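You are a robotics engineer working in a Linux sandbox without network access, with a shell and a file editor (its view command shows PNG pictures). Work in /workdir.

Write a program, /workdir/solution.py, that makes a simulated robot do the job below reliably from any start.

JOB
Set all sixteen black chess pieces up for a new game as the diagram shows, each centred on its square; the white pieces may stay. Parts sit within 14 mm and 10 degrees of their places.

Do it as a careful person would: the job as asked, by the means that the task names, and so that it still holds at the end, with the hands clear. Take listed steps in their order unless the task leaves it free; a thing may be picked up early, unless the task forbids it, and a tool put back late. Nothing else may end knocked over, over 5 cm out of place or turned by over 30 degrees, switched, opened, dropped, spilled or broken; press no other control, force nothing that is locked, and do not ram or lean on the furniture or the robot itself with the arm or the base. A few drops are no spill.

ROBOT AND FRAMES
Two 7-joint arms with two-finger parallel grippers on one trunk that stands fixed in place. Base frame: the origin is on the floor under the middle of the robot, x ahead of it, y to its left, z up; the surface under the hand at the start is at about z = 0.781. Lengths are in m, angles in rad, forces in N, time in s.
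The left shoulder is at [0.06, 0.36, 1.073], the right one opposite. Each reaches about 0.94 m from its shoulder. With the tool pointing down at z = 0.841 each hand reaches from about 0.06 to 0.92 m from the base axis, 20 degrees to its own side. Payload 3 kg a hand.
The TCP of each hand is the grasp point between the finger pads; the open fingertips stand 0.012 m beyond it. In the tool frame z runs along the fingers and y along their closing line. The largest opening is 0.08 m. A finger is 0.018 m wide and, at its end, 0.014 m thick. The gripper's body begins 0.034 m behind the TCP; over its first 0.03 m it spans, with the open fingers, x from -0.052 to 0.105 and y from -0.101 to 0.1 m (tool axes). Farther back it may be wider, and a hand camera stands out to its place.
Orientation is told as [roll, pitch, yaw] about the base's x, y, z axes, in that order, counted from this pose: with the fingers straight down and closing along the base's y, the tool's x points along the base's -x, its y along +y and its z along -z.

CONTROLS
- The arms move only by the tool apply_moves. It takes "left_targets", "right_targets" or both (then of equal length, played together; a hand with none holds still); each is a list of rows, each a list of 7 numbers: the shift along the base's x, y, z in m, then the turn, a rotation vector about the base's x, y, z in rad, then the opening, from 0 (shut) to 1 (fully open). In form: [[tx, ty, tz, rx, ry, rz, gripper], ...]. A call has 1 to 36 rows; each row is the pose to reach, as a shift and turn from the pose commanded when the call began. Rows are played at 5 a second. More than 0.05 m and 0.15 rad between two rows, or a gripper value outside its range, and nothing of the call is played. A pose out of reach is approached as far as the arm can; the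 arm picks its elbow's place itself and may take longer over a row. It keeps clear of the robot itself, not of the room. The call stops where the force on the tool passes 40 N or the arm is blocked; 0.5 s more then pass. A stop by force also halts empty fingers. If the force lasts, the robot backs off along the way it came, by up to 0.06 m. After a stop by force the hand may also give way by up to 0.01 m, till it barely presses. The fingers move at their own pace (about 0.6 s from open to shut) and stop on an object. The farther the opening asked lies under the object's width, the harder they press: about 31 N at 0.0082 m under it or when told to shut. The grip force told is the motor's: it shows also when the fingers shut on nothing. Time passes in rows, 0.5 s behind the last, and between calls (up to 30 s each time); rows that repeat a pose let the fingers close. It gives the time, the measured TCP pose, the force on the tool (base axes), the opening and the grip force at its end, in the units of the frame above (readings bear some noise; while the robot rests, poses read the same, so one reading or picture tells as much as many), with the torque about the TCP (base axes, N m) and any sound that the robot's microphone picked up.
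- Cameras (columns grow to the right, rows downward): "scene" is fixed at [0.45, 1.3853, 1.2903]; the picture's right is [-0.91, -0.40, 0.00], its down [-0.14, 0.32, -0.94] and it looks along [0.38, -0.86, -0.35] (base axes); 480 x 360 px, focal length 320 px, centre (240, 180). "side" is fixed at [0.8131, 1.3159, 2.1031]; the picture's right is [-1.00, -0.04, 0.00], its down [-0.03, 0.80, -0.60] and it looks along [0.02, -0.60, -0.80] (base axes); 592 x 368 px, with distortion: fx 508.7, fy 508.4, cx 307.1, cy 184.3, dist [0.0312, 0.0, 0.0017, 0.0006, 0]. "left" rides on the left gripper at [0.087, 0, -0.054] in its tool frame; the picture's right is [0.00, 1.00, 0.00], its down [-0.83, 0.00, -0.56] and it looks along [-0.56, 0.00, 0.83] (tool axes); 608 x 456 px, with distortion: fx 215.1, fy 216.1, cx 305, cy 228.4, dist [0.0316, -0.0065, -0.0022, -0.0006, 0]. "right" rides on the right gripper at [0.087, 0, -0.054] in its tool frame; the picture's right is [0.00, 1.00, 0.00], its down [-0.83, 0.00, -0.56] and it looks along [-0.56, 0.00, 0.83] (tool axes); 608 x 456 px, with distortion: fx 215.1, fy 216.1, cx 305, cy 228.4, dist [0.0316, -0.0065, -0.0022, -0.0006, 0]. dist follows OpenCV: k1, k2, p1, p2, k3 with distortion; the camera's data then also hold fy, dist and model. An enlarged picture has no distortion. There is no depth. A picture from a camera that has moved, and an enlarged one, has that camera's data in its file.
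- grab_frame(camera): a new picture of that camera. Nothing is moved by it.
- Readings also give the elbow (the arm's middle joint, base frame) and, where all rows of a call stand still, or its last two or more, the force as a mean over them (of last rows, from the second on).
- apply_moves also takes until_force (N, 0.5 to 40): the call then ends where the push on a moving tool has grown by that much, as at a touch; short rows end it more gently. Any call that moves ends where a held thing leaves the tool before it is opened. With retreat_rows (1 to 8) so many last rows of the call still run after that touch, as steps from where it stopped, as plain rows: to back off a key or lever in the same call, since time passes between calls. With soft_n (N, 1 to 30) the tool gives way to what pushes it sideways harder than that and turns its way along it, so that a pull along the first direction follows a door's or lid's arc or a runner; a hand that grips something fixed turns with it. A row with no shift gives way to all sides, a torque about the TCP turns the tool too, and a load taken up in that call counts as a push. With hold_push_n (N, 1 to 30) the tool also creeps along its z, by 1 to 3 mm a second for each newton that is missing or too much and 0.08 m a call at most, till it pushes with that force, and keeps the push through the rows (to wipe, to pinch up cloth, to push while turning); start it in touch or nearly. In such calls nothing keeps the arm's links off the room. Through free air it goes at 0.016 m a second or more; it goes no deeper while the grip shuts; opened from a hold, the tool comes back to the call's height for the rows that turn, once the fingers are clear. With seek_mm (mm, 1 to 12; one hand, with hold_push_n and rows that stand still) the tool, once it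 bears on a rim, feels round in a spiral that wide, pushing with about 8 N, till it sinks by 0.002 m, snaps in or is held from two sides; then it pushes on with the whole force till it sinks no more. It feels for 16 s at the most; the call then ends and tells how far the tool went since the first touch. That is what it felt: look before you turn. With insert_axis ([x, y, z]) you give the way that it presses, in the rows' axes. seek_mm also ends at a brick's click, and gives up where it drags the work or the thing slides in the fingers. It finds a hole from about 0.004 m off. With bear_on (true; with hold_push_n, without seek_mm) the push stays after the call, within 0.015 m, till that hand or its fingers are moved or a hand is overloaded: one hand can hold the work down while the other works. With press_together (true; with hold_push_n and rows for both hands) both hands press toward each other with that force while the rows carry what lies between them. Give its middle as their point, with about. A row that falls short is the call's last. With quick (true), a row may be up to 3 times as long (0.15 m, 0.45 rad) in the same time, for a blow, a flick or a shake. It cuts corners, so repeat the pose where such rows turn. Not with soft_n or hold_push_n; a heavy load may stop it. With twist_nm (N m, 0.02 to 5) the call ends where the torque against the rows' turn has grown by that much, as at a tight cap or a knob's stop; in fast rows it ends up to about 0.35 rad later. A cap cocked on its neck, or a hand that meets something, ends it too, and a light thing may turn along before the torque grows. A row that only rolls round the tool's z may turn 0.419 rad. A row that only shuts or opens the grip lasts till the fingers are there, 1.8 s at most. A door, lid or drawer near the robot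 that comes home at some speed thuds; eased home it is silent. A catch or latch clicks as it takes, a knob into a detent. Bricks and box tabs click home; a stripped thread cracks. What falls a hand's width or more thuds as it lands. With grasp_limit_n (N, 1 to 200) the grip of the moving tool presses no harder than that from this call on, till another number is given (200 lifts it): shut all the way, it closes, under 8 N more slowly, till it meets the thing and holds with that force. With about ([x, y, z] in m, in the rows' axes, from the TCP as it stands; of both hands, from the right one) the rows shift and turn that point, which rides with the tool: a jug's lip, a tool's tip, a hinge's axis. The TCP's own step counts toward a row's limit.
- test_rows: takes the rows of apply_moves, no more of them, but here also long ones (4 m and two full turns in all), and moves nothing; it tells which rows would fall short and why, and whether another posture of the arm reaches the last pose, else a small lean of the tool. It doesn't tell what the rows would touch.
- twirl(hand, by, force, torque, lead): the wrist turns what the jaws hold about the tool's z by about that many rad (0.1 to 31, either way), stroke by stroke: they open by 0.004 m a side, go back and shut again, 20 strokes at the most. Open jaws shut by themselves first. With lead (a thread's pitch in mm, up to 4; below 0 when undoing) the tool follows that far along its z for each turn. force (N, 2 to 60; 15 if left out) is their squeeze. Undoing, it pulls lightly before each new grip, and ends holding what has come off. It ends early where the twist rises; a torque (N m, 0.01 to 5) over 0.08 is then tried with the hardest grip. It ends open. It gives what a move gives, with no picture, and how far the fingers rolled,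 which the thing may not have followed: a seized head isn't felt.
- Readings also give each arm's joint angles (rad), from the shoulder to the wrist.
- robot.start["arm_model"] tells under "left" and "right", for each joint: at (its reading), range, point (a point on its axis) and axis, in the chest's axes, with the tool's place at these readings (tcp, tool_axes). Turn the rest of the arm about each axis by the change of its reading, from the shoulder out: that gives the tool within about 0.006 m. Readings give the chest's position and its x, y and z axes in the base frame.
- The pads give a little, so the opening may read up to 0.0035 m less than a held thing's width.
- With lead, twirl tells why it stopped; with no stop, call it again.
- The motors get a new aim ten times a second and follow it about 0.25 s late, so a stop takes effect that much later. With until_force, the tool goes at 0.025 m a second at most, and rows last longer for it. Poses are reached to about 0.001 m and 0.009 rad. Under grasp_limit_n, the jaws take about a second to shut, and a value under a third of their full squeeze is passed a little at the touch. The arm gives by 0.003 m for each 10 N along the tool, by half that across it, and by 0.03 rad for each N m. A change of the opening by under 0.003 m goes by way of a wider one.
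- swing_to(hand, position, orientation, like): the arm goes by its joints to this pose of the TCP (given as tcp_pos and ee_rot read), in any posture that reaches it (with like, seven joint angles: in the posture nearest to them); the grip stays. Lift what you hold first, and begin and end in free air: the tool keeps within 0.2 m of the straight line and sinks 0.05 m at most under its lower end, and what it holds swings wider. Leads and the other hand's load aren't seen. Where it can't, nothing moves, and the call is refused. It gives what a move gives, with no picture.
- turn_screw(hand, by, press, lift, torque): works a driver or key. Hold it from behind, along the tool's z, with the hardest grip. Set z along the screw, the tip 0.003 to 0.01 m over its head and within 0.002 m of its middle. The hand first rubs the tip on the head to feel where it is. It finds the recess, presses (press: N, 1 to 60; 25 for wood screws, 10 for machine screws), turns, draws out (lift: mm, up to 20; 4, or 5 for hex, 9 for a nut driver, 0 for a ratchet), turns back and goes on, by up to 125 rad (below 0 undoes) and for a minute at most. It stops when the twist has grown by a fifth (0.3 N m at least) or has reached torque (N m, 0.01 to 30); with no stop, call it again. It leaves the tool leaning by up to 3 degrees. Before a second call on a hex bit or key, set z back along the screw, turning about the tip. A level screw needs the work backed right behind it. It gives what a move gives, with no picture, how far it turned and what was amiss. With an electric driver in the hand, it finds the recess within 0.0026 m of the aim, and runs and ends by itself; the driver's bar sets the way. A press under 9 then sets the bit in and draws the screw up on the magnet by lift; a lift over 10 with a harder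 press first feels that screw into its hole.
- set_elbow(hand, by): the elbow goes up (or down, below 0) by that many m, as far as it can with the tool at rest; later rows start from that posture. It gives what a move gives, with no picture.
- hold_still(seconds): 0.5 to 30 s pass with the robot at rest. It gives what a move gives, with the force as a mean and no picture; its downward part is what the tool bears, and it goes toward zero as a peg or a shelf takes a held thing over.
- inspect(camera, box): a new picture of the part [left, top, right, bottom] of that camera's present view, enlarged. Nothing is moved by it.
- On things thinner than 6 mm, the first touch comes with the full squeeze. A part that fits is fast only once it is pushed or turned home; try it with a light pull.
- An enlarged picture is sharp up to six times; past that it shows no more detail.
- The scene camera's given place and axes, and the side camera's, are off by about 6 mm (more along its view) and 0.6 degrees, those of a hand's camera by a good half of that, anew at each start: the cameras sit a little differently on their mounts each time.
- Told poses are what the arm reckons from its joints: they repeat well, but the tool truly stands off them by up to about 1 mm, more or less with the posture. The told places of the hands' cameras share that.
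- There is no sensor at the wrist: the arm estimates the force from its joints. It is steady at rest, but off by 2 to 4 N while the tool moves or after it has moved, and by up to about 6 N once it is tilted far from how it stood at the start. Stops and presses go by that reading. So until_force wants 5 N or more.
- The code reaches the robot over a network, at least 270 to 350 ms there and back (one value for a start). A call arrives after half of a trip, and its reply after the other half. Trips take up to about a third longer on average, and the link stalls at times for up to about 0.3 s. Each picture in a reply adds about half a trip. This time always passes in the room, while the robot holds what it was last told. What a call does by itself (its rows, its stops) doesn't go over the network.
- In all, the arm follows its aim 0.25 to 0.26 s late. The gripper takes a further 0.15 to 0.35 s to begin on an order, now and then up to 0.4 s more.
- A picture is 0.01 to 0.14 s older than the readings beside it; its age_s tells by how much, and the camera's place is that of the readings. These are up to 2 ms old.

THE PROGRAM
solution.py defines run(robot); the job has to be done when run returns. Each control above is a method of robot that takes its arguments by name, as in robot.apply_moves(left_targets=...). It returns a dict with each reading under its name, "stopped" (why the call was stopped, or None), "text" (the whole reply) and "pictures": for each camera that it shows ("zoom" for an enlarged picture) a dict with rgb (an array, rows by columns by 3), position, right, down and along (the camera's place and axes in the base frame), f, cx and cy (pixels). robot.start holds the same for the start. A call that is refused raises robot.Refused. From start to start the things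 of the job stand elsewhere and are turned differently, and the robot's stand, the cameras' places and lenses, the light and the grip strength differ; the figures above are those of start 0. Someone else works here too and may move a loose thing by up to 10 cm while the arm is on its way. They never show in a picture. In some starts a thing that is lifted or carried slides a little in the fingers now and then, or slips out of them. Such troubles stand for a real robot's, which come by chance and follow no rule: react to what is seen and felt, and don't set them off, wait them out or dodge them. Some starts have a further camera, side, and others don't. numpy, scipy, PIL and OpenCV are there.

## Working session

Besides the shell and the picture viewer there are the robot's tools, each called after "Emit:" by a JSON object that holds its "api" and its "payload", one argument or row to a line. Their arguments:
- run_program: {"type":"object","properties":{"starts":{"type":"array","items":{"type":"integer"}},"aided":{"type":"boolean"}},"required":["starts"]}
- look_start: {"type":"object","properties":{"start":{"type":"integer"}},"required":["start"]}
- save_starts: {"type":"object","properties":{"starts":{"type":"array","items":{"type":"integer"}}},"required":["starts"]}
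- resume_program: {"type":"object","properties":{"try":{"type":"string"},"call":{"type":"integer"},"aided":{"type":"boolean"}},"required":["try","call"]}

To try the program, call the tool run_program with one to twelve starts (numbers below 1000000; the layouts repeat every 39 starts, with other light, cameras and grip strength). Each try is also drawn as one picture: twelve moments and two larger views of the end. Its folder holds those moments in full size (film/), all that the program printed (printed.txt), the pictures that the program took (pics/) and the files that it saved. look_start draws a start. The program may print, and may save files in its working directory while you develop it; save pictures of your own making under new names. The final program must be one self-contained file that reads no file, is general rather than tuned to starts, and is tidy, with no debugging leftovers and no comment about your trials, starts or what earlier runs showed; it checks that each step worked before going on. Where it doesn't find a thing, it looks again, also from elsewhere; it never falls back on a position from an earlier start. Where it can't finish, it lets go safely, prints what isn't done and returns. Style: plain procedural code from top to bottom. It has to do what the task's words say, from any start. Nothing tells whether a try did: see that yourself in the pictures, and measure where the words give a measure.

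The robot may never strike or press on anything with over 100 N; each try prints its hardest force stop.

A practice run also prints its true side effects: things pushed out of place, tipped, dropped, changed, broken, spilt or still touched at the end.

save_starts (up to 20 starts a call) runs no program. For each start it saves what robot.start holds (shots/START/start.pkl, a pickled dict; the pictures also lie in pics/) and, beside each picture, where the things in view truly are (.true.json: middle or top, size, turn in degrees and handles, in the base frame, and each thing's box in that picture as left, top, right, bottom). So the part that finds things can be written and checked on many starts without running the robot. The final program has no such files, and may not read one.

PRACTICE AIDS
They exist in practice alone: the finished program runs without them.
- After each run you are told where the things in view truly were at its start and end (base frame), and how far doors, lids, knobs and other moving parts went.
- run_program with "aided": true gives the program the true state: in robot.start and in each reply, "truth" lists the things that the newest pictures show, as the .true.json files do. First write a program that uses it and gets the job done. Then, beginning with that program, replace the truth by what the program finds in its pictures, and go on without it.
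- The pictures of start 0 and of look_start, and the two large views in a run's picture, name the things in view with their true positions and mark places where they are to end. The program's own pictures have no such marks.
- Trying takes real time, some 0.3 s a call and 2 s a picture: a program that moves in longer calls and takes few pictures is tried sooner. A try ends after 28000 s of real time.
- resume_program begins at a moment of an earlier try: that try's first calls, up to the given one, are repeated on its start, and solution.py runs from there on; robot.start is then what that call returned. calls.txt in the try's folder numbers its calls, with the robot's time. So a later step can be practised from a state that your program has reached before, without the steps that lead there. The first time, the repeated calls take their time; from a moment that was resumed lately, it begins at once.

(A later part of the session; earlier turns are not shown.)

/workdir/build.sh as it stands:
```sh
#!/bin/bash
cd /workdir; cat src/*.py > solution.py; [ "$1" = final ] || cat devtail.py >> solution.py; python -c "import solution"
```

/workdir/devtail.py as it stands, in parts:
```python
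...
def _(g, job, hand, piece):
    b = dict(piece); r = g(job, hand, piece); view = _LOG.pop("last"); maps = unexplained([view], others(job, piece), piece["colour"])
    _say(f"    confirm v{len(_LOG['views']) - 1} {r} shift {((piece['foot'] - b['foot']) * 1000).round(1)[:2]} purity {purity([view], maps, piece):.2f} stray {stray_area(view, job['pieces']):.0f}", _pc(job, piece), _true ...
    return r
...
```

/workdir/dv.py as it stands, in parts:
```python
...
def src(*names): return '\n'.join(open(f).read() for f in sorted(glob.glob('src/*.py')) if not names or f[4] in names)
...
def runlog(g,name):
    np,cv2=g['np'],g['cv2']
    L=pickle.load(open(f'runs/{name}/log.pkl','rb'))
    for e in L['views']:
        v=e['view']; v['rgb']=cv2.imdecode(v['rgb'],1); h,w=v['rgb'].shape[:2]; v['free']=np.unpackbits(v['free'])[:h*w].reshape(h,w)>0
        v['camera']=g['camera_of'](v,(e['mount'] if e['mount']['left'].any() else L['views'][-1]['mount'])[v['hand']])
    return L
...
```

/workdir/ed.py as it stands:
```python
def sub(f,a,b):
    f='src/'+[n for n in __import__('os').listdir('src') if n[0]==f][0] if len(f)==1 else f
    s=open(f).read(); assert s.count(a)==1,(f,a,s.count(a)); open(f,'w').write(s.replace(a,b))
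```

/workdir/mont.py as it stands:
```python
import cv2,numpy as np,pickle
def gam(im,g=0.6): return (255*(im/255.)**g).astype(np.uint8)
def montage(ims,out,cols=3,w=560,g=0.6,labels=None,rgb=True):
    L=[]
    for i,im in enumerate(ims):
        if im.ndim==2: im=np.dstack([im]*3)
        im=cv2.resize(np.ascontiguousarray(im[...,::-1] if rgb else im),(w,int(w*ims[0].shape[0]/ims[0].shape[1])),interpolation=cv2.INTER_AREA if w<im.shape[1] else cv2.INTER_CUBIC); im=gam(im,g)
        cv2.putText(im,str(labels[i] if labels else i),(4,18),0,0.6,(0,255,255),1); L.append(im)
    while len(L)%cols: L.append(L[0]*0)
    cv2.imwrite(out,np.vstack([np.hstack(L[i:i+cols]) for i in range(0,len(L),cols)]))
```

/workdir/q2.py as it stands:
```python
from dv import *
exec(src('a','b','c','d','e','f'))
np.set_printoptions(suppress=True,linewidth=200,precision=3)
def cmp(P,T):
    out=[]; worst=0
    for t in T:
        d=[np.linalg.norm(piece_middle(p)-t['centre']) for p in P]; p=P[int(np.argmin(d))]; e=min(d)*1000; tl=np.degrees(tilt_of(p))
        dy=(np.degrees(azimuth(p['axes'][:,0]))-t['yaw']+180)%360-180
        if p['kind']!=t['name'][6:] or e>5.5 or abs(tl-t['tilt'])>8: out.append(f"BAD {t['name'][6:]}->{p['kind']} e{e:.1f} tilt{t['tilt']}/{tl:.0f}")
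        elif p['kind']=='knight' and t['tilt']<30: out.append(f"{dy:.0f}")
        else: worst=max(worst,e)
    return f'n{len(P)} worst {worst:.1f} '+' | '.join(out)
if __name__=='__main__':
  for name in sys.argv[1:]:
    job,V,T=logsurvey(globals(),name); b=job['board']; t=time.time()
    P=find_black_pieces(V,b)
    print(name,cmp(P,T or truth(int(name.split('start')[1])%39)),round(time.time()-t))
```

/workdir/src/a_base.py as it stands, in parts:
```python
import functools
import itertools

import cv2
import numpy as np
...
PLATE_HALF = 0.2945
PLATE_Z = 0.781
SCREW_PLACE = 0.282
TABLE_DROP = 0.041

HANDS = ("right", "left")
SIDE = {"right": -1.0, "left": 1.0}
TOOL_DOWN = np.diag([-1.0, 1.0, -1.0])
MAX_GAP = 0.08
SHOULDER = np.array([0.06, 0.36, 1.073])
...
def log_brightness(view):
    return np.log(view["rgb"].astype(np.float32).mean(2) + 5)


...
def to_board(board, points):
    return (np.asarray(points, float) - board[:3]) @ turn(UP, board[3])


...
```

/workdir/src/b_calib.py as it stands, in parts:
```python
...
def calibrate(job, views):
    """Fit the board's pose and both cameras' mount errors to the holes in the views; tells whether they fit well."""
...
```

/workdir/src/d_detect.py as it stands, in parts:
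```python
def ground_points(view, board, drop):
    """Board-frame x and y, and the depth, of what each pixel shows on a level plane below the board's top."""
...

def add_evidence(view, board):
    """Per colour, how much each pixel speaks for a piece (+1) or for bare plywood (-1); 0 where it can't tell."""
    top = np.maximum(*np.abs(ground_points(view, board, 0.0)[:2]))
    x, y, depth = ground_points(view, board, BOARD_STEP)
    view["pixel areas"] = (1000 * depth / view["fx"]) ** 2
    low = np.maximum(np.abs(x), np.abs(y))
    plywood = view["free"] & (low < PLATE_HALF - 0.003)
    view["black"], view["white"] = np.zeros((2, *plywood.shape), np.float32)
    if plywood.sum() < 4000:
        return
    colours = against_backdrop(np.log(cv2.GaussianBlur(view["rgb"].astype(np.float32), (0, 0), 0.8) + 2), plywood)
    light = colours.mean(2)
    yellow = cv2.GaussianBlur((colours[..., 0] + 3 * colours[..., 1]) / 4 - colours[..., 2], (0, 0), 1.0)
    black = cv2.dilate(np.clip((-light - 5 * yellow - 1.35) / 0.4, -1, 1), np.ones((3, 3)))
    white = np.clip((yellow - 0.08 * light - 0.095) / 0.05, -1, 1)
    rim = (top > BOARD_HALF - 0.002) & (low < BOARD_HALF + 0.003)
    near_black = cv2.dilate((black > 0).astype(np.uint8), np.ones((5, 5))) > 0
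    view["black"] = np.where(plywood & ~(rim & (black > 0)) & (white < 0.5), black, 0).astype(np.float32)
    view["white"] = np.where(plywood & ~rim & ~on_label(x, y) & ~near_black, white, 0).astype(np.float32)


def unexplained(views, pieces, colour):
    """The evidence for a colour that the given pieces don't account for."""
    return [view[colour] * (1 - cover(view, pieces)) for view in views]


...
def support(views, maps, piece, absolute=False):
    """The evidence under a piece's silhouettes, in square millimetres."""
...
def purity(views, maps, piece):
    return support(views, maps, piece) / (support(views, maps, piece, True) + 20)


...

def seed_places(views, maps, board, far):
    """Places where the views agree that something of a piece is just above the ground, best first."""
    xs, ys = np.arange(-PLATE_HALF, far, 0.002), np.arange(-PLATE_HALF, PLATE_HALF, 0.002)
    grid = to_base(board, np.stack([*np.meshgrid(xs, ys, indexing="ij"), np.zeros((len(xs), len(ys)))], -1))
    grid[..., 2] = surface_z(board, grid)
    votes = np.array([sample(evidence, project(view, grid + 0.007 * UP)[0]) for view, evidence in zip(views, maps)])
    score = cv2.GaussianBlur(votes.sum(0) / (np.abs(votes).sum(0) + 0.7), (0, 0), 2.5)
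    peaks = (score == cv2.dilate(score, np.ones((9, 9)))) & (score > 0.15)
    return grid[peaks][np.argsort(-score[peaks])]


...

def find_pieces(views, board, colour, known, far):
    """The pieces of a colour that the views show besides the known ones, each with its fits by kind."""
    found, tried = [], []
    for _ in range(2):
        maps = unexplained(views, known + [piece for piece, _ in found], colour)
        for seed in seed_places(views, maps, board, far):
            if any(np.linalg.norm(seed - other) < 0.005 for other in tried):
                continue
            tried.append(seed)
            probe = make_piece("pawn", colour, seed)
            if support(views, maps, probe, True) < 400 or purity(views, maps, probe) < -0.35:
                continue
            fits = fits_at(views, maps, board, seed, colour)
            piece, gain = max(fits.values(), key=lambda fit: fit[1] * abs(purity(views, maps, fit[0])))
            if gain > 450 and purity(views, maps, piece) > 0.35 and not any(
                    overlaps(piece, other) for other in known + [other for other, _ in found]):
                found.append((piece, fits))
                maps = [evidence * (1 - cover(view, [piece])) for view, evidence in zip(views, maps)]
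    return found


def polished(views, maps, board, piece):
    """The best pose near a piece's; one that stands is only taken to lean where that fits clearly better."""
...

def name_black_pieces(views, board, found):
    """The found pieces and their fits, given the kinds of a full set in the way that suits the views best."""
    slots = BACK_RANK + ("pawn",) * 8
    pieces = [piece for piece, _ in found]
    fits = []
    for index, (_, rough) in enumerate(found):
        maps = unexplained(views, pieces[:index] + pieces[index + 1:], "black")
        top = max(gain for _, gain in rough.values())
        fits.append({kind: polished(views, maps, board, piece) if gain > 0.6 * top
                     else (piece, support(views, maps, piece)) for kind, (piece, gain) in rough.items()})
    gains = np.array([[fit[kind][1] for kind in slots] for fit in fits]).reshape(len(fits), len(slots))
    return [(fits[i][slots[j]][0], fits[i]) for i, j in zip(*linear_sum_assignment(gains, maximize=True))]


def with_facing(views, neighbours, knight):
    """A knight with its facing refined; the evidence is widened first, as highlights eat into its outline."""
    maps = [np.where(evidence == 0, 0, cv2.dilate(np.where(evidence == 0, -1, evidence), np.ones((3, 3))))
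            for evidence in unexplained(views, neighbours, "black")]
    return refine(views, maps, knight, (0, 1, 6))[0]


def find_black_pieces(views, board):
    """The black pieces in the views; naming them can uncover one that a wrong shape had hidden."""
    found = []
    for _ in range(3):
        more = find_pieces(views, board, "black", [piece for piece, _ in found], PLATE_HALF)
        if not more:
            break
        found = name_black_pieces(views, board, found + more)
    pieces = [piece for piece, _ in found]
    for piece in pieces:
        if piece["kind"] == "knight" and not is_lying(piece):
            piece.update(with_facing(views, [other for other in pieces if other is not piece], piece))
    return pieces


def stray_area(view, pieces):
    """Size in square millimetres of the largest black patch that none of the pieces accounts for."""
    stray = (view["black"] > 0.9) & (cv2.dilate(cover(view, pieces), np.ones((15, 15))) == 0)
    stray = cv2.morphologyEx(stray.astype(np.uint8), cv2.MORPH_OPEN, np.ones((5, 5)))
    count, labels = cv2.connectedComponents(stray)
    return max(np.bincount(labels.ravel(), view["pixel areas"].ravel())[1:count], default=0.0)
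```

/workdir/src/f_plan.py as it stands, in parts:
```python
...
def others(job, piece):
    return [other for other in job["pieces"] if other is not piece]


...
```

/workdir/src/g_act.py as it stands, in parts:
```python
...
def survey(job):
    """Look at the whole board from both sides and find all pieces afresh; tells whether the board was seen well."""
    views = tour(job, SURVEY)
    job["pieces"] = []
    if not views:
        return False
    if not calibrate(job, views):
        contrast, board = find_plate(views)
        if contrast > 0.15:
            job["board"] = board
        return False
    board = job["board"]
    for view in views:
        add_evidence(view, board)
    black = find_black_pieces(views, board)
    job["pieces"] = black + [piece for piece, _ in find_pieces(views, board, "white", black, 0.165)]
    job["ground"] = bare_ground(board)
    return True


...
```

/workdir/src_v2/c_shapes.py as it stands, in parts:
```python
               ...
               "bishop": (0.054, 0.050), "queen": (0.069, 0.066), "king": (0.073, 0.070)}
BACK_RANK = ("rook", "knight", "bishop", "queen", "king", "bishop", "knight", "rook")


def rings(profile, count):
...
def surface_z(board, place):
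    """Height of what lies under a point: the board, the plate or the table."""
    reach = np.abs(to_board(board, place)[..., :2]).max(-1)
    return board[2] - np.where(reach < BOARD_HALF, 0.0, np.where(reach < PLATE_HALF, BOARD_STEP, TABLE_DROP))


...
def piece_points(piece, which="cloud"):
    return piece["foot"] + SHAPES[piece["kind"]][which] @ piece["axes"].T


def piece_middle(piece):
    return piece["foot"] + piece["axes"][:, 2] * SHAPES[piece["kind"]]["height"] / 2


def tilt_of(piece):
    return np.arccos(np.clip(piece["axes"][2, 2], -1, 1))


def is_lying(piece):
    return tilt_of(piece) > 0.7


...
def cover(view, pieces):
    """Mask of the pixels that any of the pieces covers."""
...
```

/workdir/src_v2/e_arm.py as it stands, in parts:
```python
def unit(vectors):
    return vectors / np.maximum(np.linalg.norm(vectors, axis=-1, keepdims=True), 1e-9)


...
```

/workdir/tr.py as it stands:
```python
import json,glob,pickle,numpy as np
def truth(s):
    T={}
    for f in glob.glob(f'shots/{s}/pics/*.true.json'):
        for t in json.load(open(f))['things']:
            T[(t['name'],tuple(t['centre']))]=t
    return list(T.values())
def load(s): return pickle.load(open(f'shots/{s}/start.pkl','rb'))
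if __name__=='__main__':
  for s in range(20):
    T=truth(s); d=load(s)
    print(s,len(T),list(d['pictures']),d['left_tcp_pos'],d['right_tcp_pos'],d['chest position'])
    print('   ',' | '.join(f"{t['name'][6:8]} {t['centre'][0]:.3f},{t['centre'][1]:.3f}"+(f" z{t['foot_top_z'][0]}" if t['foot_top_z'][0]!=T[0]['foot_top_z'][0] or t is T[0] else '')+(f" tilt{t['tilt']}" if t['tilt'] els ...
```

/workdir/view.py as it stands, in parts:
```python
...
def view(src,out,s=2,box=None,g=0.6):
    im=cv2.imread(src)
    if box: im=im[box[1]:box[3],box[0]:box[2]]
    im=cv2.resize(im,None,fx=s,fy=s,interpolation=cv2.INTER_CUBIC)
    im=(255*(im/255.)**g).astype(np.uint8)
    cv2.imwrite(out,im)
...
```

View /workdir/v/a.png

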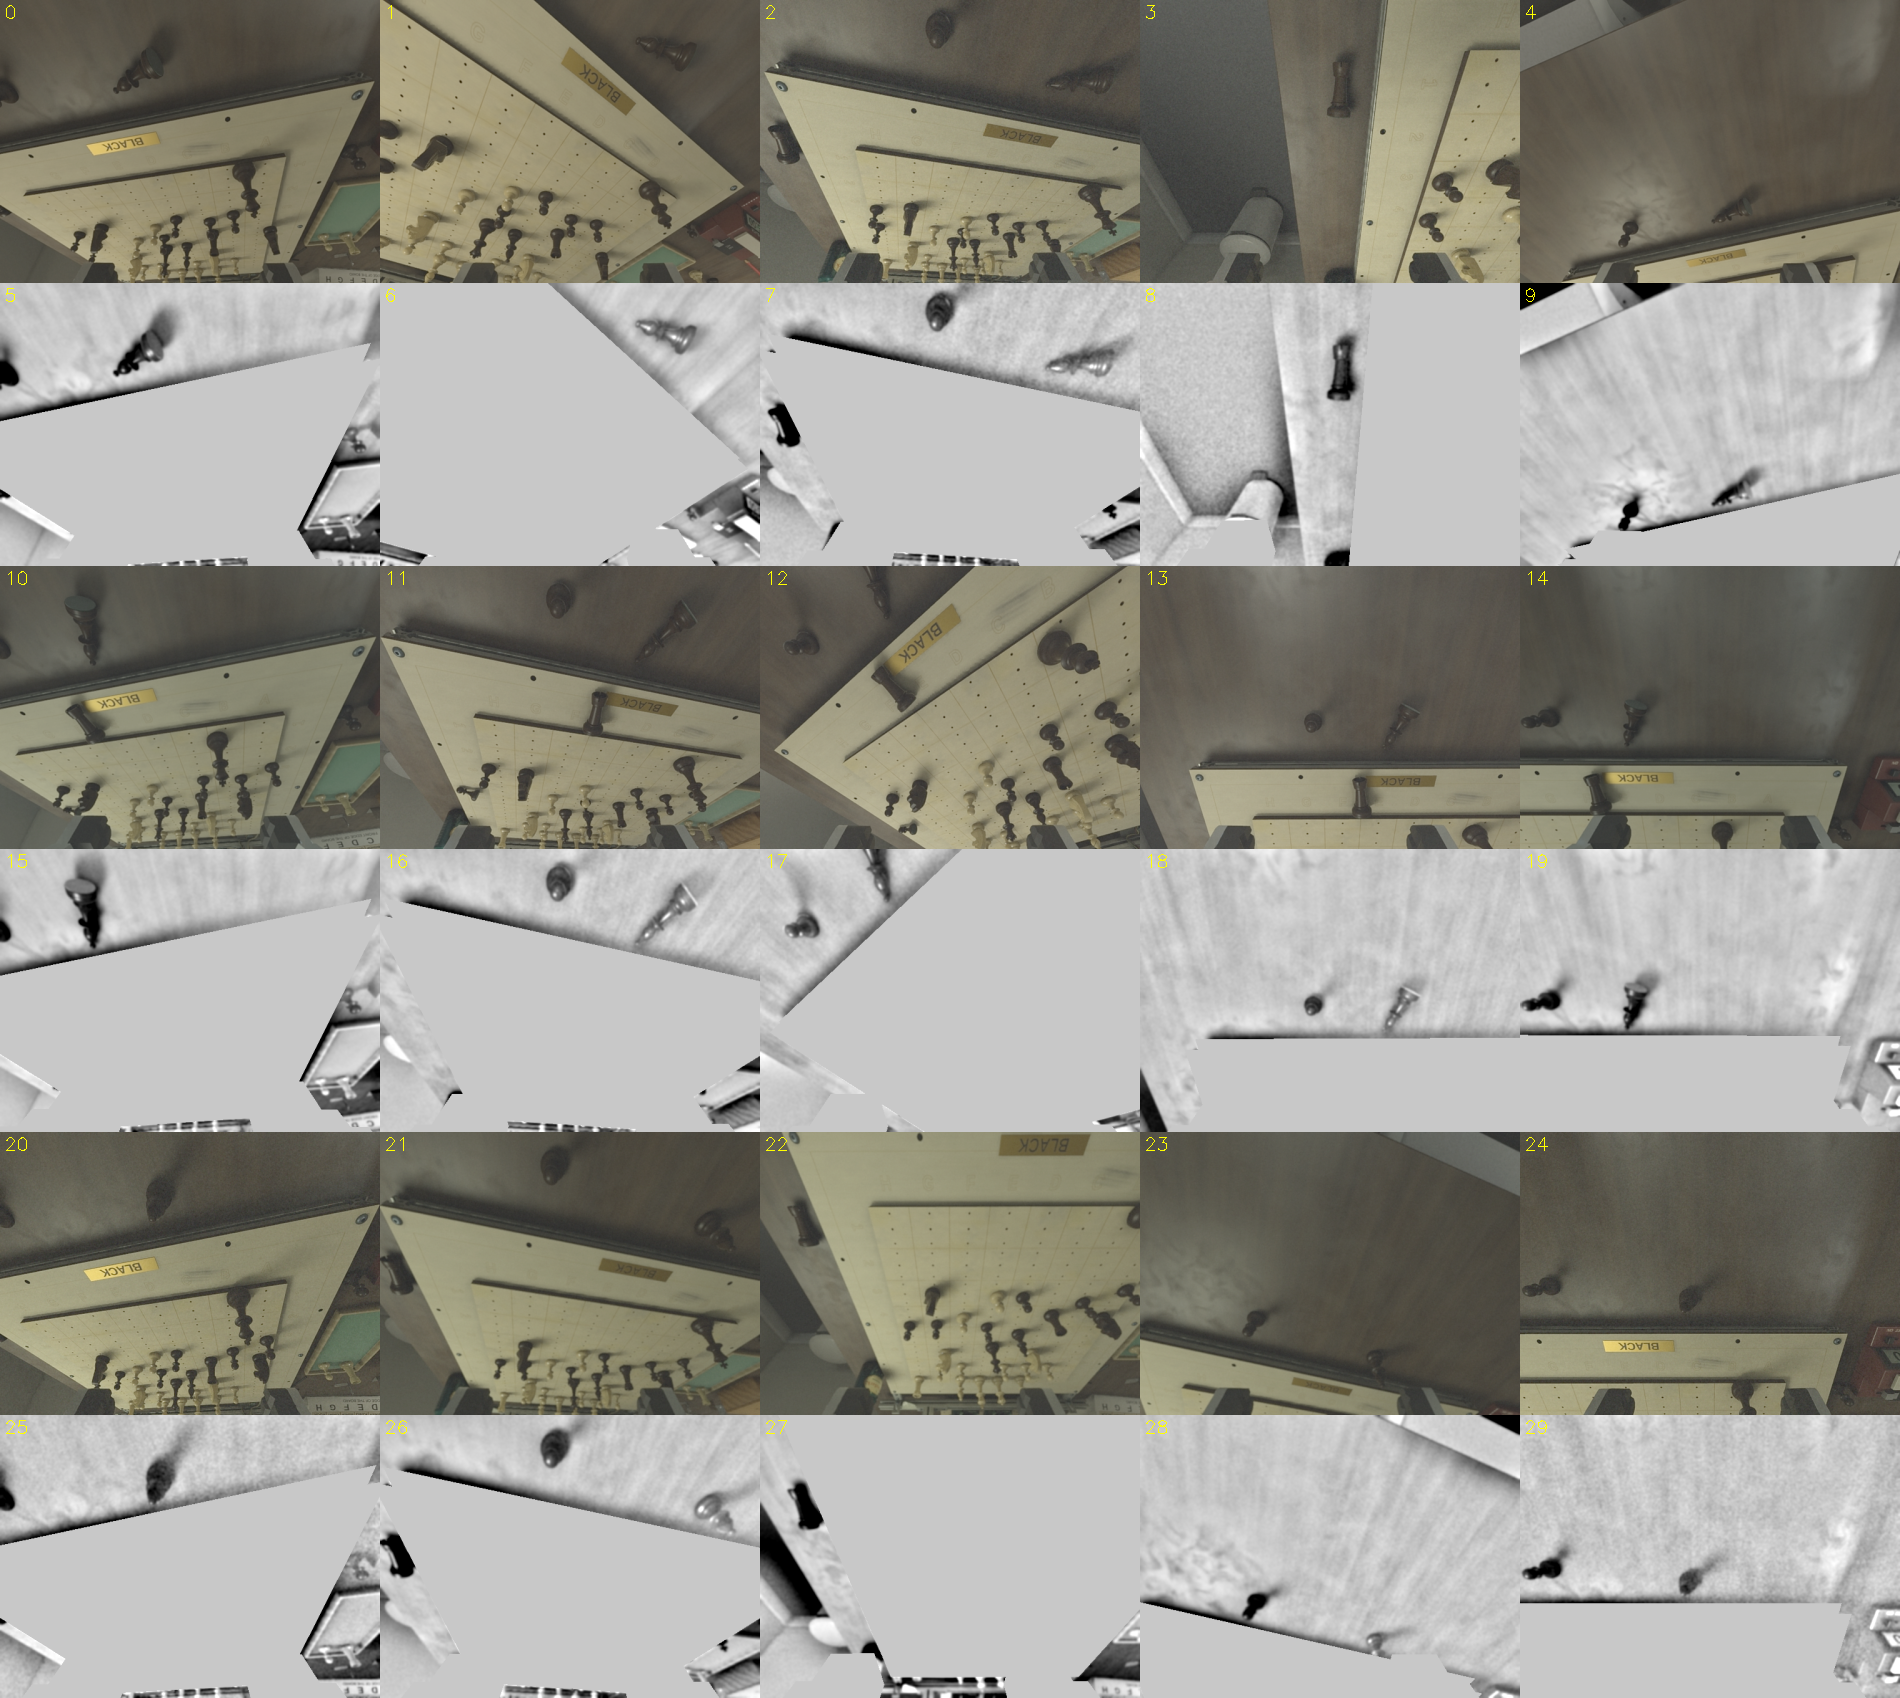

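View /workdir/v/b.png

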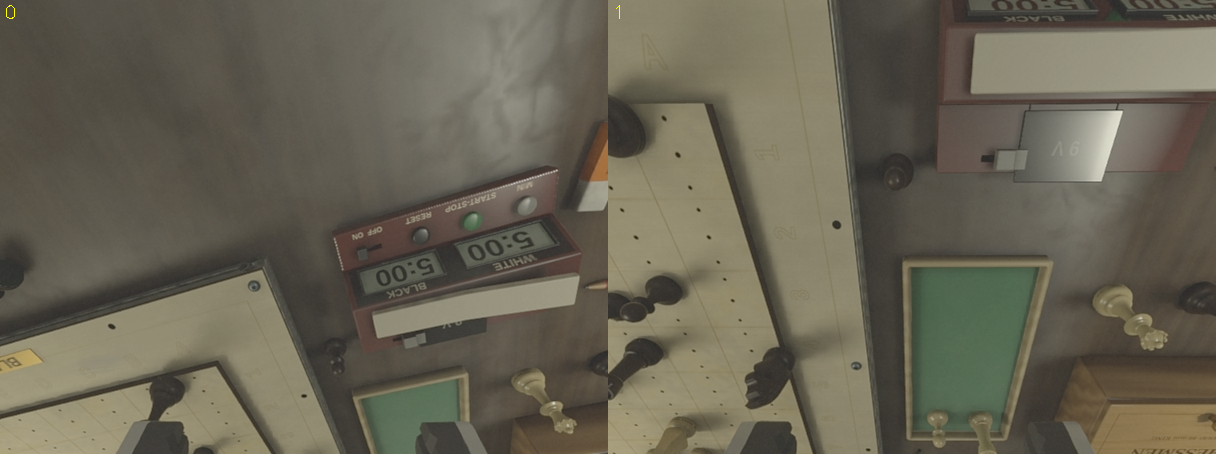

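```bash
cd /workdir && cat > q9.py <<'E'
from dv import *
exec(src('a','b','c','d','e','f'))
L=runlog(globals(),'011_start0'); b=L['views'][23]['board']
def ray(i,q):
    v=L['views'][i]['view']; return v['camera'][0],unit(np.array([(q[0]-v['cx'])/v['fx'],(q[1]-v['cy'])/v['fy'],1])@v['camera'][1])
def tri(*a):
    A=[];B=[]
    for i,q in a:
        o,r=ray(i,q); M=np.eye(3)-np.outer(r,r); A.append(M);B.append(M@o)
    x,res,*_=np.linalg.lstsq(np.vstack(A),np.concatenate(B),rcond=None); return (to_board(b,x)*1000).round(1),round(float(np.sqrt(res[0]))*1000,1)
print('rocker',tri((23,(373,312)),(24,(366,33))),tri((23,(376,337)),(24,(364,94))))
print('body',tri((23,(353,309)),(24,(333,27))),tri((23,(360,343)),(24,(330,104))))
print('tray',tri((23,(353,388)),(24,(295,257))),tri((23,(468,368)),(24,(444,256))))
# far end of rocker, on the plane x = front corner's x
o,r=ray(23,(580,276)); x=tri((23,(373,312)),(24,(366,33)))[0][0]/1000; ob=to_board(b,o); print('far',(ob+r*(x-ob[0])/r[0])*1000)
E
python q9.py
```

```text
rocker (array([-243.8,  371.2,   16.6]), 0.9) (array([-219.4,  370.7,   18.4]), 1.5)
body (array([-247. ,  355.9,   10.1]), 1.9) (array([-214.9,  354.8,   15.3]), 1.2)
tray (array([-101.8,  331.5,  -41.8]), 1.3) (array([-106.9,  460.8,  -30.7]), 1.5)
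far [-243.8         508.64984802   35.64805107]
```

```bash
cd /workdir && python - <<'E'
from ed import sub
sub('d','''def add_evidence(view, board):
    """Per colour, how much each pixel speaks for a piece (+1) or for bare plywood (-1); 0 where it can't tell."""
''','''def table_evidence(view, board, off_plate):
    """How much each pixel of the free table before and beside the plate speaks for a fallen black piece."""
    x, y, _ = ground_points(view, board, TABLE_DROP)
    table = (view["free"] & off_plate & (np.maximum(np.abs(x), np.abs(y)) > PLATE_HALF + 0.006)
             & (x > FREE_TABLE[0]) & (x < FREE_TABLE[1]) & (y > FREE_TABLE[2]) & (y < FREE_TABLE[3]))
    level = cv2.GaussianBlur(log_brightness(view), (0, 0), 1.5)
    bare = table
    for _ in range(3):
        share, total = (cv2.GaussianBlur(image.astype(np.float32), (0, 0), 25) for image in (bare, bare * level))
        darkness = total / (share + 1e-4) - level
        bare = table & (darkness < 0.1)
    return np.where(table, np.clip((darkness - 0.13) / 0.1, -1, 1), 0).astype(np.float32)


def add_evidence(view, board):
    """Per clue, how much each pixel speaks for a piece (+1) or for bare ground (-1); 0 where it can't tell."""
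''')
sub('d','''    view["black"], view["white"] = np.zeros''','''    view["fallen"] = table_evidence(view, board, low > PLATE_HALF + 0.003)
    view["black"], view["white"] = np.zeros''')
sub('d','''def unexplained(views, pieces, colour):
    """The evidence for a colour that the given pieces don't account for."""
    return [view[colour] * (1 - cover(view, pieces)) for view in views]
''','''def clue_for(board, piece):
    """The kind of evidence that shows a piece: its colour against the plywood, or its darkness against the table."""
    return "fallen" if surface_z(board, piece_middle(piece)) < PLATE_Z - 0.01 and piece["foot"][2] < PLATE_Z else piece["colour"]


def unexplained(views, pieces, clue):
    """The evidence of one kind that the given pieces don't account for."""
    return [view[clue] * (1 - cover(view, pieces)) for view in views]
''')
sub('d','''def seed_places(views, maps, board, far):
    """Places where the views agree that something of a piece is just above the ground, best first."""
    xs, ys = np.arange(-PLATE_HALF, far, 0.002), np.arange(-PLATE_HALF, PLATE_HALF, 0.002)
''','''def seed_places(views, maps, board, area):
    """Places in an area where the views agree that something of a piece is just above the ground, best first."""
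    xs, ys = np.arange(*area[:2], 0.002), np.arange(*area[2:], 0.002)
''')
sub('d','''def find_pieces(views, board, colour, known, far):
    """The pieces of a colour that the views show besides the known ones, each with its fits by kind."""
    found, tried = [], []
''','''def find_pieces(views, board, clue, known):
    """The pieces that one kind of evidence shows besides the known ones, each with its fits by kind."""
    colour = "white" if clue == "white" else "black"
    found, tried = [], []
''')
sub('d','''for piece, _ in found], colour)
        for seed in seed_places(views, maps, board, far):''','''for piece, _ in found], clue)
        for seed in seed_places(views, maps, board, SEARCH_AREAS[clue]):''')
sub('d','''pieces[index + 1:], "black")''','''pieces[index + 1:], clue_for(board, pieces[index]))''')
sub('d','''def find_black_pieces(views, board):
    """The black pieces in the views; naming them can uncover one that a wrong shape had hidden."""
    found = []
    for _ in range(3):
        more = find_pieces(views, board, "black", [piece for piece, _ in found], PLATE_HALF)
        if not more:
            break
        found = name_black_pieces(views, board, found + more)
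''','''def find_black_pieces(views, board):
    """The black pieces on the plate, where naming them can uncover a further one, and then any on the table."""
    found = []
    for clue in ("black", "black", "fallen"):
        if len(found) < 16:
            more = find_pieces(views, board, clue, [piece for piece, _ in found])
            found = name_black_pieces(views, board, found + more) if more else found
''')
sub('d','''        if piece["kind"] == "knight" and not is_lying(piece):''','''        if piece["kind"] == "knight" and not is_lying(piece) and clue_for(board, piece) == "black":''')
sub('g','find_pieces(views, board, "white", black, 0.165)','find_pieces(views, board, "white", black)')
sub('g','maps = unexplained([view], others(job, piece), piece["colour"])','maps = unexplained([view], others(job, piece), clue_for(job["board"], piece))')
sub('devtail.py','maps = unexplained([view], others(job, piece), piece["colour"])','maps = unexplained([view], others(job, piece), clue_for(job["board"], piece))')
sub('a','''TABLE_DROP = 0.041
''','''TABLE_DROP = 0.041
# Areas in the board's frame, as the lowest and highest x, then y.
FREE_TABLE = (-0.52, 0.13, -0.39, 0.345)
SEARCH_AREAS = {"black": (-PLATE_HALF, PLATE_HALF) * 2, "white": (-PLATE_HALF, 0.165, -PLATE_HALF, PLATE_HALF),
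                "fallen": FREE_TABLE}
''')
E
cat > q10.py <<'E'
from q2 import *
for name in sys.argv[1:]:
    L=runlog(globals(),name); E=L['views'][L['surveys'][1][0]:]; V=[e['view'] for e in E]
    job={'board':E[0]['board'].copy(),'mount':E[0]['mount']}; print(calibrate(job,V)); b=job['board']
    t=time.time()
    for v in V: add_evidence(v,b)
    print('ev',time.time()-t)
    T={}
    for e in E:
        for x in e['truth']['things'] if isinstance(e['truth'],dict) else e['truth']: T[x['name'],tuple(x['centre'])]=x
    T=list(T.values())
    for VV in (V[:8],V):
        t=time.time(); P=find_black_pieces(VV,b)
        print(name,len(VV),cmp(P,T),round(time.time()-t))
        for p in P:
            if clue_for(b,p)=='fallen':
                x=min(T,key=lambda x:np.linalg.norm(piece_middle(p)-x['centre'])); m=unexplained(VV,[o for o in P if o is not p],'fallen')
                print('   ',p['kind'],(to_board(b,p['foot'])*1000).round(),round(np.degrees(tilt_of(p))),x['name'],x['tilt'],((piece_middle(p)-x['centre'])*1000).round(1),round(support(VV,m,p)),round(purity(VV,m,p),2),[round(purity([v],[k],p),1) for v,k in zip(VV,m)])
E
(python q10.py 011_start0 011_start11 > /tmp/o1 & python q10.py 011_start6 > /tmp/o2; wait; cat /tmp/o1 /tmp/o2)
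```

```text
True
ev 4.686221122741699
011_start0 8 n16 worst 2.7 BAD knight->pawn e7.4 tilt0/0 | -8 | BAD rook->knight e8.5 tilt95/104 | BAD pawn->rook e118.5 tilt0/95 35
    bishop [-353.   71.  -26.] 98 black bishop 98 [-0.1  0.2  0.1] 4682 0.85 [np.float64(0.9), np.float64(0.8), 0.0, np.float64(0.9), np.float64(0.7), np.float64(0.7), 0.0, np.float64(0.8)]
    knight [-158. -328.  -26.] 104 black rook 95 [-5.8  5.  -3.7] 5650 0.9 [np.float64(0.9), 0.0, 0.0, np.float64(0.0), np.float64(0.9), np.float64(0.9), np.float64(0.9), np.float64(0.7)]
    pawn [-356. -122.  -41.] 0 black pawn 0 [0.1 2.  0. ] 2981 0.91 [np.float64(1.0), 0.0, 0.0, np.float64(0.8), np.float64(0.9), np.float64(0.9), 0.0, 0.0]
    rook [-29. 314. -26.] 95 black pawn 0 [117.8  -9.2  -9.7] 2906 0.84 [np.float64(0.6), np.float64(0.0), np.float64(0.9), np.float64(1.0), np.float64(0.0), 0.0, 0.0, np.float64(0.0)]
011_start0 18 n16 worst 2.4 BAD knight->pawn e7.7 tilt0/0 | BAD bishop->knight e25.3 tilt98/105 | BAD knight->rook e3.7 tilt0/0 | BAD rook->knight e8.7 tilt95/105 | BAD pawn->bishop e107.3 tilt0/98 | BAD pawn->pawn e66.2 tilt0/0 94
    knight [-343.   37.  -25.] 105 black bishop 98 [-9.3 23.4 -2.1] 12385 0.75 [np.float64(0.8), np.float64(0.7), 0.0, np.float64(0.8), np.float64(0.6), 0.0, 0.0, np.float64(0.8), np.float64(0.7), np.float64(0.8), 0.0, 0.0, np.float64(0.6), np.float64(0.8), np.float64(0.8), np.float64(1.0), 0.0, np.float64(0.8)]
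    pawn [-356. -123.  -41.] 0 black pawn 0 [-0.6  1.   0. ] 8404 0.91 [np.float64(1.0), 0.0, 0.0, np.float64(0.8), np.float64(0.9), np.float64(0.9), 0.0, 0.0, np.float64(1.0), np.float64(0.7), np.float64(0.7), 0.0, np.float64(1.0), np.float64(1.0), np.float64(1.0), 0.0, 0.0, np.float64(1.0)]
    knight [-158. -328.  -25.] 105 black rook 95 [-6.1  4.9 -3.9] 9969 0.91 [np.float64(0.9), 0.0, 0.0, np.float64(0.0), np.float64(0.9), np.float64(0.9), np.float64(0.9), np.float64(0.7), np.float64(0.0), np.float64(0.8), np.float64(0.9), np.float64(0.9), np.float64(0.9), 0.0, 0.0, 0.0, 0.0, 0.0]
    bishop [-34. 316. -26.] 98 black pawn 0 [106.3  -8.4 -11.9] 5358 0.91 [np.float64(0.7), np.float64(0.0), np.float64(0.9), np.float64(1.0), np.float64(0.0), 0.0, 0.0, np.float64(0.0), 0.0, 0.0, 0.0, 0.0, 0.0, np.float64(0.1), np.float64(0.0), np.float64(1.0), np.float64(1.0), 0.0]
    pawn [-307.  -83.  -27.] 100 black pawn 0 [ 47.5  62.  -12.3] 4140 0.71 [np.float64(0.9), np.float64(0.7), 0.0, np.float64(-0.9), np.float64(1.0), np.float64(0.6), 0.0, np.float64(-0.9), np.float64(0.9), np.float64(0.9), np.float64(0.9), 0.0, np.float64(1.0), np.float64(0.9), np.float64(1.0), 0.0, 0.0, np.float64(0.9)]
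True
ev 3.1150920391082764
011_start11 8 n16 worst 2.3 1 | BAD bishop->pawn e12.5 tilt0/0 | BAD knight->rook e4.1 tilt0/0 | BAD rook->knight e8.3 tilt95/96 | BAD pawn->bishop e155.5 tilt0/98 38
    knight [-162. -331.  -26.] 96 black rook 95 [-5.1  6.5 -0. ] 5531 0.89 [np.float64(0.9), 0.0, 0.0, np.float64(0.0), np.float64(0.9), np.float64(0.9), np.float64(1.0), np.float64(0.4)]
    pawn [-355. -121.  -41.] 0 black pawn 0 [1.1 2.  0. ] 2828 0.9 [np.float64(1.0), 0.0, 0.0, np.float64(0.8), np.float64(0.9), np.float64(0.9), 0.0, np.float64(0.7)]
    bishop [ 12. 314. -26.] 98 black knight 0 [  7.9 130.9 -59.9] 2957 0.83 [np.float64(0.7), np.float64(-0.9), np.float64(0.9), np.float64(1.0), np.float64(0.0), 0.0, np.float64(0.0), np.float64(0.0)]
    pawn [-341.   76.  -41.] 0 black bishop 0 [ -2.2   5.5 -11. ] 3400 0.87 [np.float64(1.0), np.float64(0.9), 0.0, np.float64(1.0), np.float64(0.7), 0.0, 0.0, np.float64(0.8)]
011_start11 18 n16 worst 1.6 5 | BAD bishop->pawn e11.1 tilt0/0 | BAD queen->bishop e5.1 tilt0/0 | BAD king->queen e5.4 tilt0/0 | BAD knight->rook e4.1 tilt0/0 | BAD rook->knight e9.8 tilt95/105 | BAD pawn->king e114.1 tilt0/97 | BAD pawn->pawn e56.7 tilt0/0 81
    pawn [-355. -122.  -41.] 0 black pawn 0 [0.5 0.8 0. ] 7976 0.91 [np.float64(1.0), 0.0, 0.0, np.float64(0.8), np.float64(1.0), np.float64(0.9), 0.0, np.float64(0.8), np.float64(1.0), np.float64(0.7), np.float64(0.7), 0.0, np.float64(1.0), np.float64(1.0), np.float64(1.0), 0.0, 0.0, np.float64(1.0)]
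    bishop [-338.   72.  -41.] 0 black bishop 0 [0.6 1.1 0. ] 10476 0.87 [np.float64(1.0), np.float64(0.8), 0.0, np.float64(0.9), np.float64(0.6), 0.0, 0.0, np.float64(0.8), np.float64(0.8), np.float64(0.9), 0.0, 0.0, np.float64(0.7), np.float64(0.9), np.float64(1.0), np.float64(1.0), 0.0, np.float64(1.0)]
    knight [-165. -329.  -25.] 105 black rook 95 [-7.2  5.5 -3.9] 9665 0.9 [np.float64(0.8), 0.0, 0.0, np.float64(0.0), np.float64(0.9), np.float64(0.8), np.float64(0.9), np.float64(0.7), 0.0, np.float64(0.9), np.float64(0.9), np.float64(0.9), np.float64(0.9), 0.0, 0.0, 0.0, 0.0, 0.0]
    king [-19. 313. -23.] 97 black pawn 0 [113.3  -8.5  -9.7] 6460 0.85 [np.float64(0.6), np.float64(-0.6), np.float64(0.8), np.float64(0.9), np.float64(0.0), 0.0, 0.0, np.float64(0.0), 0.0, 0.0, 0.0, 0.0, 0.0, np.float64(-0.2), np.float64(0.0), np.float64(1.0), np.float64(1.0), 0.0]
    pawn [-308. -100.  -28.] 99 black pawn 0 [ 46.9  45.3 -12.2] 3845 0.67 [np.float64(1.0), np.float64(0.2), 0.0, np.float64(-1.0), np.float64(1.0), np.float64(0.5), 0.0, np.float64(-0.9), np.float64(0.9), np.float64(0.9), np.float64(0.9), 0.0, np.float64(1.0), np.float64(0.9), np.float64(1.0), 0.0, 0.0, np.float64(0.9)]
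True
ev 4.496898889541626
011_start6 8 n16 worst 3.1 -2 | BAD bishop->pawn e12.7 tilt98/100 | -2 | BAD pawn->bishop e124.3 tilt0/98 36
    pawn [-309.  -14.  -27.] 100 black bishop 98 [12.6 -1.8 -0.3] 3442 0.76 [np.float64(1.0), np.float64(0.7), 0.0, np.float64(0.5), np.float64(0.9), np.float64(0.9), 0.0, np.float64(0.3)]
    pawn [-353. -122.  -41.] 0 black pawn 0 [-0.2  0.5  0. ] 2501 0.9 [np.float64(0.9), 0.0, 0.0, np.float64(0.8), np.float64(0.9), np.float64(0.9), 0.0, np.float64(0.7)]
    bishop [-14. 315. -26.] 98 black pawn 0 [123.7  -4.6 -11.9] 2935 0.88 [np.float64(0.7), np.float64(-0.7), np.float64(0.9), np.float64(1.0), np.float64(0.0), 0.0, 0.0, np.float64(0.0)]
011_start6 18 n16 worst 3.1 -1 | BAD bishop->pawn e11.1 tilt0/0 | BAD bishop->knight e18.5 tilt98/105 | BAD knight->bishop e4.1 tilt0/0 | BAD pawn->pawn e135.9 tilt0/0 78
    knight [-333.   -9.  -25.] 105 black bishop 98 [-16.1   8.8  -1.8] 11445 0.71 [np.float64(0.9), np.float64(0.7), 0.0, np.float64(0.6), np.float64(0.4), np.float64(0.6), 0.0, np.float64(0.4), np.float64(0.8), np.float64(0.5), 0.0, 0.0, np.float64(0.6), np.float64(0.9), np.float64(0.8), 0.0, 0.0, np.float64(0.9)]
    pawn [-354. -122.  -41.] 0 black pawn 0 [-1.  -0.1  0. ] 7432 0.91 [np.float64(0.9), 0.0, 0.0, np.float64(0.8), np.float64(1.0), np.float64(0.9), 0.0, np.float64(0.7), np.float64(1.0), np.float64(0.7), np.float64(0.7), 0.0, np.float64(1.0), np.float64(1.0), np.float64(1.0), 0.0, 0.0, np.float64(1.0)]
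    bishop [-315.  -20.  -26.] 98 black bishop 98 [33.1 19.4  0.1] 5410 0.71 [np.float64(1.0), np.float64(0.1), 0.0, np.float64(-0.1), np.float64(0.9), np.float64(0.8), 0.0, np.float64(-0.4), np.float64(1.0), np.float64(0.9), np.float64(0.8), 0.0, np.float64(1.0), np.float64(1.0), np.float64(0.0), np.float64(0.9), 0.0, np.float64(1.0)]
```

```bash
cd /workdir && python - <<'E'
from ed import sub
s=open('src/d_detect.py').read()
a=s.index('def table_evidence'); b=s.index('def add_evidence')
s=s[:a]+'''def table_evidence(view, board, off_plate):
    """How much each pixel of the table before the plate and to its right speaks for a fallen black piece."""
    x, y, _ = ground_points(view, board, TABLE_DROP)
    distance = np.maximum(-x, -y) - PLATE_HALF
    table = (view["free"] & off_plate & (distance > 0.006)
             & (x > FREE_TABLE[0]) & (x < FREE_TABLE[1]) & (y > FREE_TABLE[2]) & (y < FREE_TABLE[3]))
    level = cv2.GaussianBlur(log_brightness(view), (0, 0), 1.5)
    bare = table
    for _ in range(3):
        share, total = (cv2.blur(image.astype(np.float32), (81, 81)) for image in (bare, bare * level))
        darkness = total / (share + 1e-4) - level
        bare = table & (darkness < 0.1)
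    for step, side in itertools.product(range(2, 15), (x < y, x >= y)):
        strip = table & side & (distance // 0.003 == step)
        darkness[strip] -= np.median(darkness[strip]) if strip.any() else 0
    return np.where(table, np.clip((darkness - 0.15) / 0.1, -1, 1), 0).astype(np.float32)


'''+s[b:]
a=s.index('def name_black_pieces'); b=s.index('def with_facing')
s=s[:a]+'''def name_pieces(views, board, clue, known, found, slots):
    """The found pieces and their fits, given the kinds that are to be had in the way that suits the views best."""
    pieces = [piece for piece, _ in found]
    fits = []
    for index, (_, rough) in enumerate(found):
        maps = unexplained(views, known + pieces[:index] + pieces[index + 1:], clue)
        top = max(rough[kind][1] for kind in slots)
        fits.append({kind: polished(views, maps, board, piece) if gain > 0.6 * top and kind in slots
                     else (piece, support(views, maps, piece)) for kind, (piece, gain) in rough.items()})
    gains = np.array([[fit[kind][1] for kind in slots] for fit in fits]).reshape(len(fits), len(slots))
    return [(fits[i][slots[j]][0], fits[i]) for i, j in zip(*linear_sum_assignment(gains, maximize=True))]


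'''+s[b:]
a=s.index('def find_black_pieces'); b=s.index('def stray_area')
s=s[:a]+'''def find_black_pieces(views, board):
    """The black pieces on the plate; naming them can uncover one that a wrong shape had hidden."""
    found = []
    for _ in range(3):
        more = find_pieces(views, board, "black", [piece for piece, _ in found])
        if not more:
            break
        found = name_pieces(views, board, "black", [], found + more, FULL_SET)
    pieces = [piece for piece, _ in found]
    for piece in pieces:
        if piece["kind"] == "knight" and not is_lying(piece):
            piece.update(with_facing(views, [other for other in pieces if other is not piece], piece))
    return pieces


def find_fallen_pieces(views, board, known):
    """The black pieces on the table, of the kinds that the known ones lack."""
    lacking = list((Counter(FULL_SET) - Counter(piece["kind"] for piece in known)).elements())
    found = find_pieces(views, board, "fallen", known) if lacking else []
    return [piece for piece, _ in name_pieces(views, board, "fallen", known, found, lacking)]


'''+s[b:]
open('src/d_detect.py','w').write(s)
sub('c','''"knight", "rook")
''','''"knight", "rook")
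FULL_SET = BACK_RANK + ("pawn",) * 8
''')
sub('a','import itertools\n','import itertools\nfrom collections import Counter\n')
sub('a','-0.39, 0.345)','-0.39, 0.33)')
sub('d','''    return "fallen" if surface_z(board, piece_middle(piece)) < PLATE_Z - 0.01 and piece["foot"][2] < PLATE_Z else piece["colour"]''','''    return "fallen" if piece_points(piece, "points")[:, 2].min() < PLATE_Z - 0.02 else piece["colour"]''')
E
sed -i 's/clue_for(job\["board"\], piece)/clue_for(piece)/; s/def clue_for(board, piece)/def clue_for(piece)/' src/*.py devtail.py
sed -i 's/clue_for(b,p)/clue_for(p)/; s/P=find_black_pieces(VV,b)/P=find_black_pieces(VV,b); P+=find_fallen_pieces(VV,b,P)/; s/,\[round(purity(\[v\].*$/)/' q10.py
(python q10.py 011_start0 011_start11 > /tmp/o1 & python q10.py 011_start6 > /tmp/o2; wait; cat /tmp/o1 /tmp/o2)
```

```text
True
ev 4.351946115493774
011_start0 8 n15 worst 2.7 6 | -8 | BAD rook->rook e8.0 tilt95/95 | BAD pawn->king e182.1 tilt0/0 8
    rook [-160. -330.  -26.] 95 black rook 95 [-4.8  6.3  0.3] 4791 0.96
    bishop [-353.   71.  -26.] 98 black bishop 98 [0.6 0.2 0.1] 4401 0.81
    pawn [-356. -122.  -41.] 0 black pawn 0 [0.1 2.  0. ] 2910 0.89
011_start0 18 n15 worst 2.4 5 | -5 | BAD rook->rook e6.8 tilt95/95 | BAD pawn->king e181.6 tilt0/0 18
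    bishop [-354.   71.  -26.] 98 black bishop 98 [-0.7 -0.   0.1] 9716 0.82
    pawn [-356. -123.  -41.] 0 black pawn 0 [-0.6  1.   0. ] 8172 0.89
    rook [-160. -331.  -26.] 95 black rook 95 [-5.2  4.4  0.3] 8130 0.94
True
ev 3.2785210609436035
011_start11 8 n15 worst 2.3 2 | -4 | BAD rook->rook e7.1 tilt95/95 | BAD pawn->pawn e156.7 tilt0/0 8
    rook [-163. -331.  -26.] 95 black rook 95 [-3.   6.4  0.3] 4679 0.95
    pawn [-355. -121.  -41.] 0 black pawn 0 [1.1 2.  0. ] 2749 0.88
    bishop [-339.   71.  -41.] 0 black bishop 0 [0.4 0.7 0. ] 3911 0.76
011_start11 18 n15 worst 1.6 4 | -3 | BAD rook->rook e6.8 tilt95/95 | BAD pawn->pawn e156.8 tilt0/0 17
    pawn [-355. -122.  -41.] 0 black pawn 0 [0.5 0.8 0. ] 7717 0.88
    rook [-164. -331.  -26.] 95 black rook 95 [-4.6  5.   0.3] 7844 0.94
    bishop [-338.   72.  -41.] 0 black bishop 0 [0.6 0.8 0. ] 8334 0.72
True
ev 4.420351982116699
011_start6 8 n15 worst 3.1 -2 | -2 | BAD pawn->pawn e136.0 tilt0/0 9
    bishop [-374.    8.  -26.] 98 black bishop 98 [-1.3  0.7  0.1] 3540 0.86
    pawn [-353. -122.  -41.] 0 black pawn 0 [-0.2  0.4  0. ] 2418 0.88
011_start6 18 n15 worst 3.1 -1 | 3 | BAD pawn->pawn e135.9 tilt0/0 17
    bishop [-374.    5.  -26.] 98 black bishop 98 [-0.4 -0.2  0.1] 8154 0.85
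    pawn [-354. -122.  -41.] 0 black pawn 0 [-1.  -0.1  0. ] 7158 0.88
```

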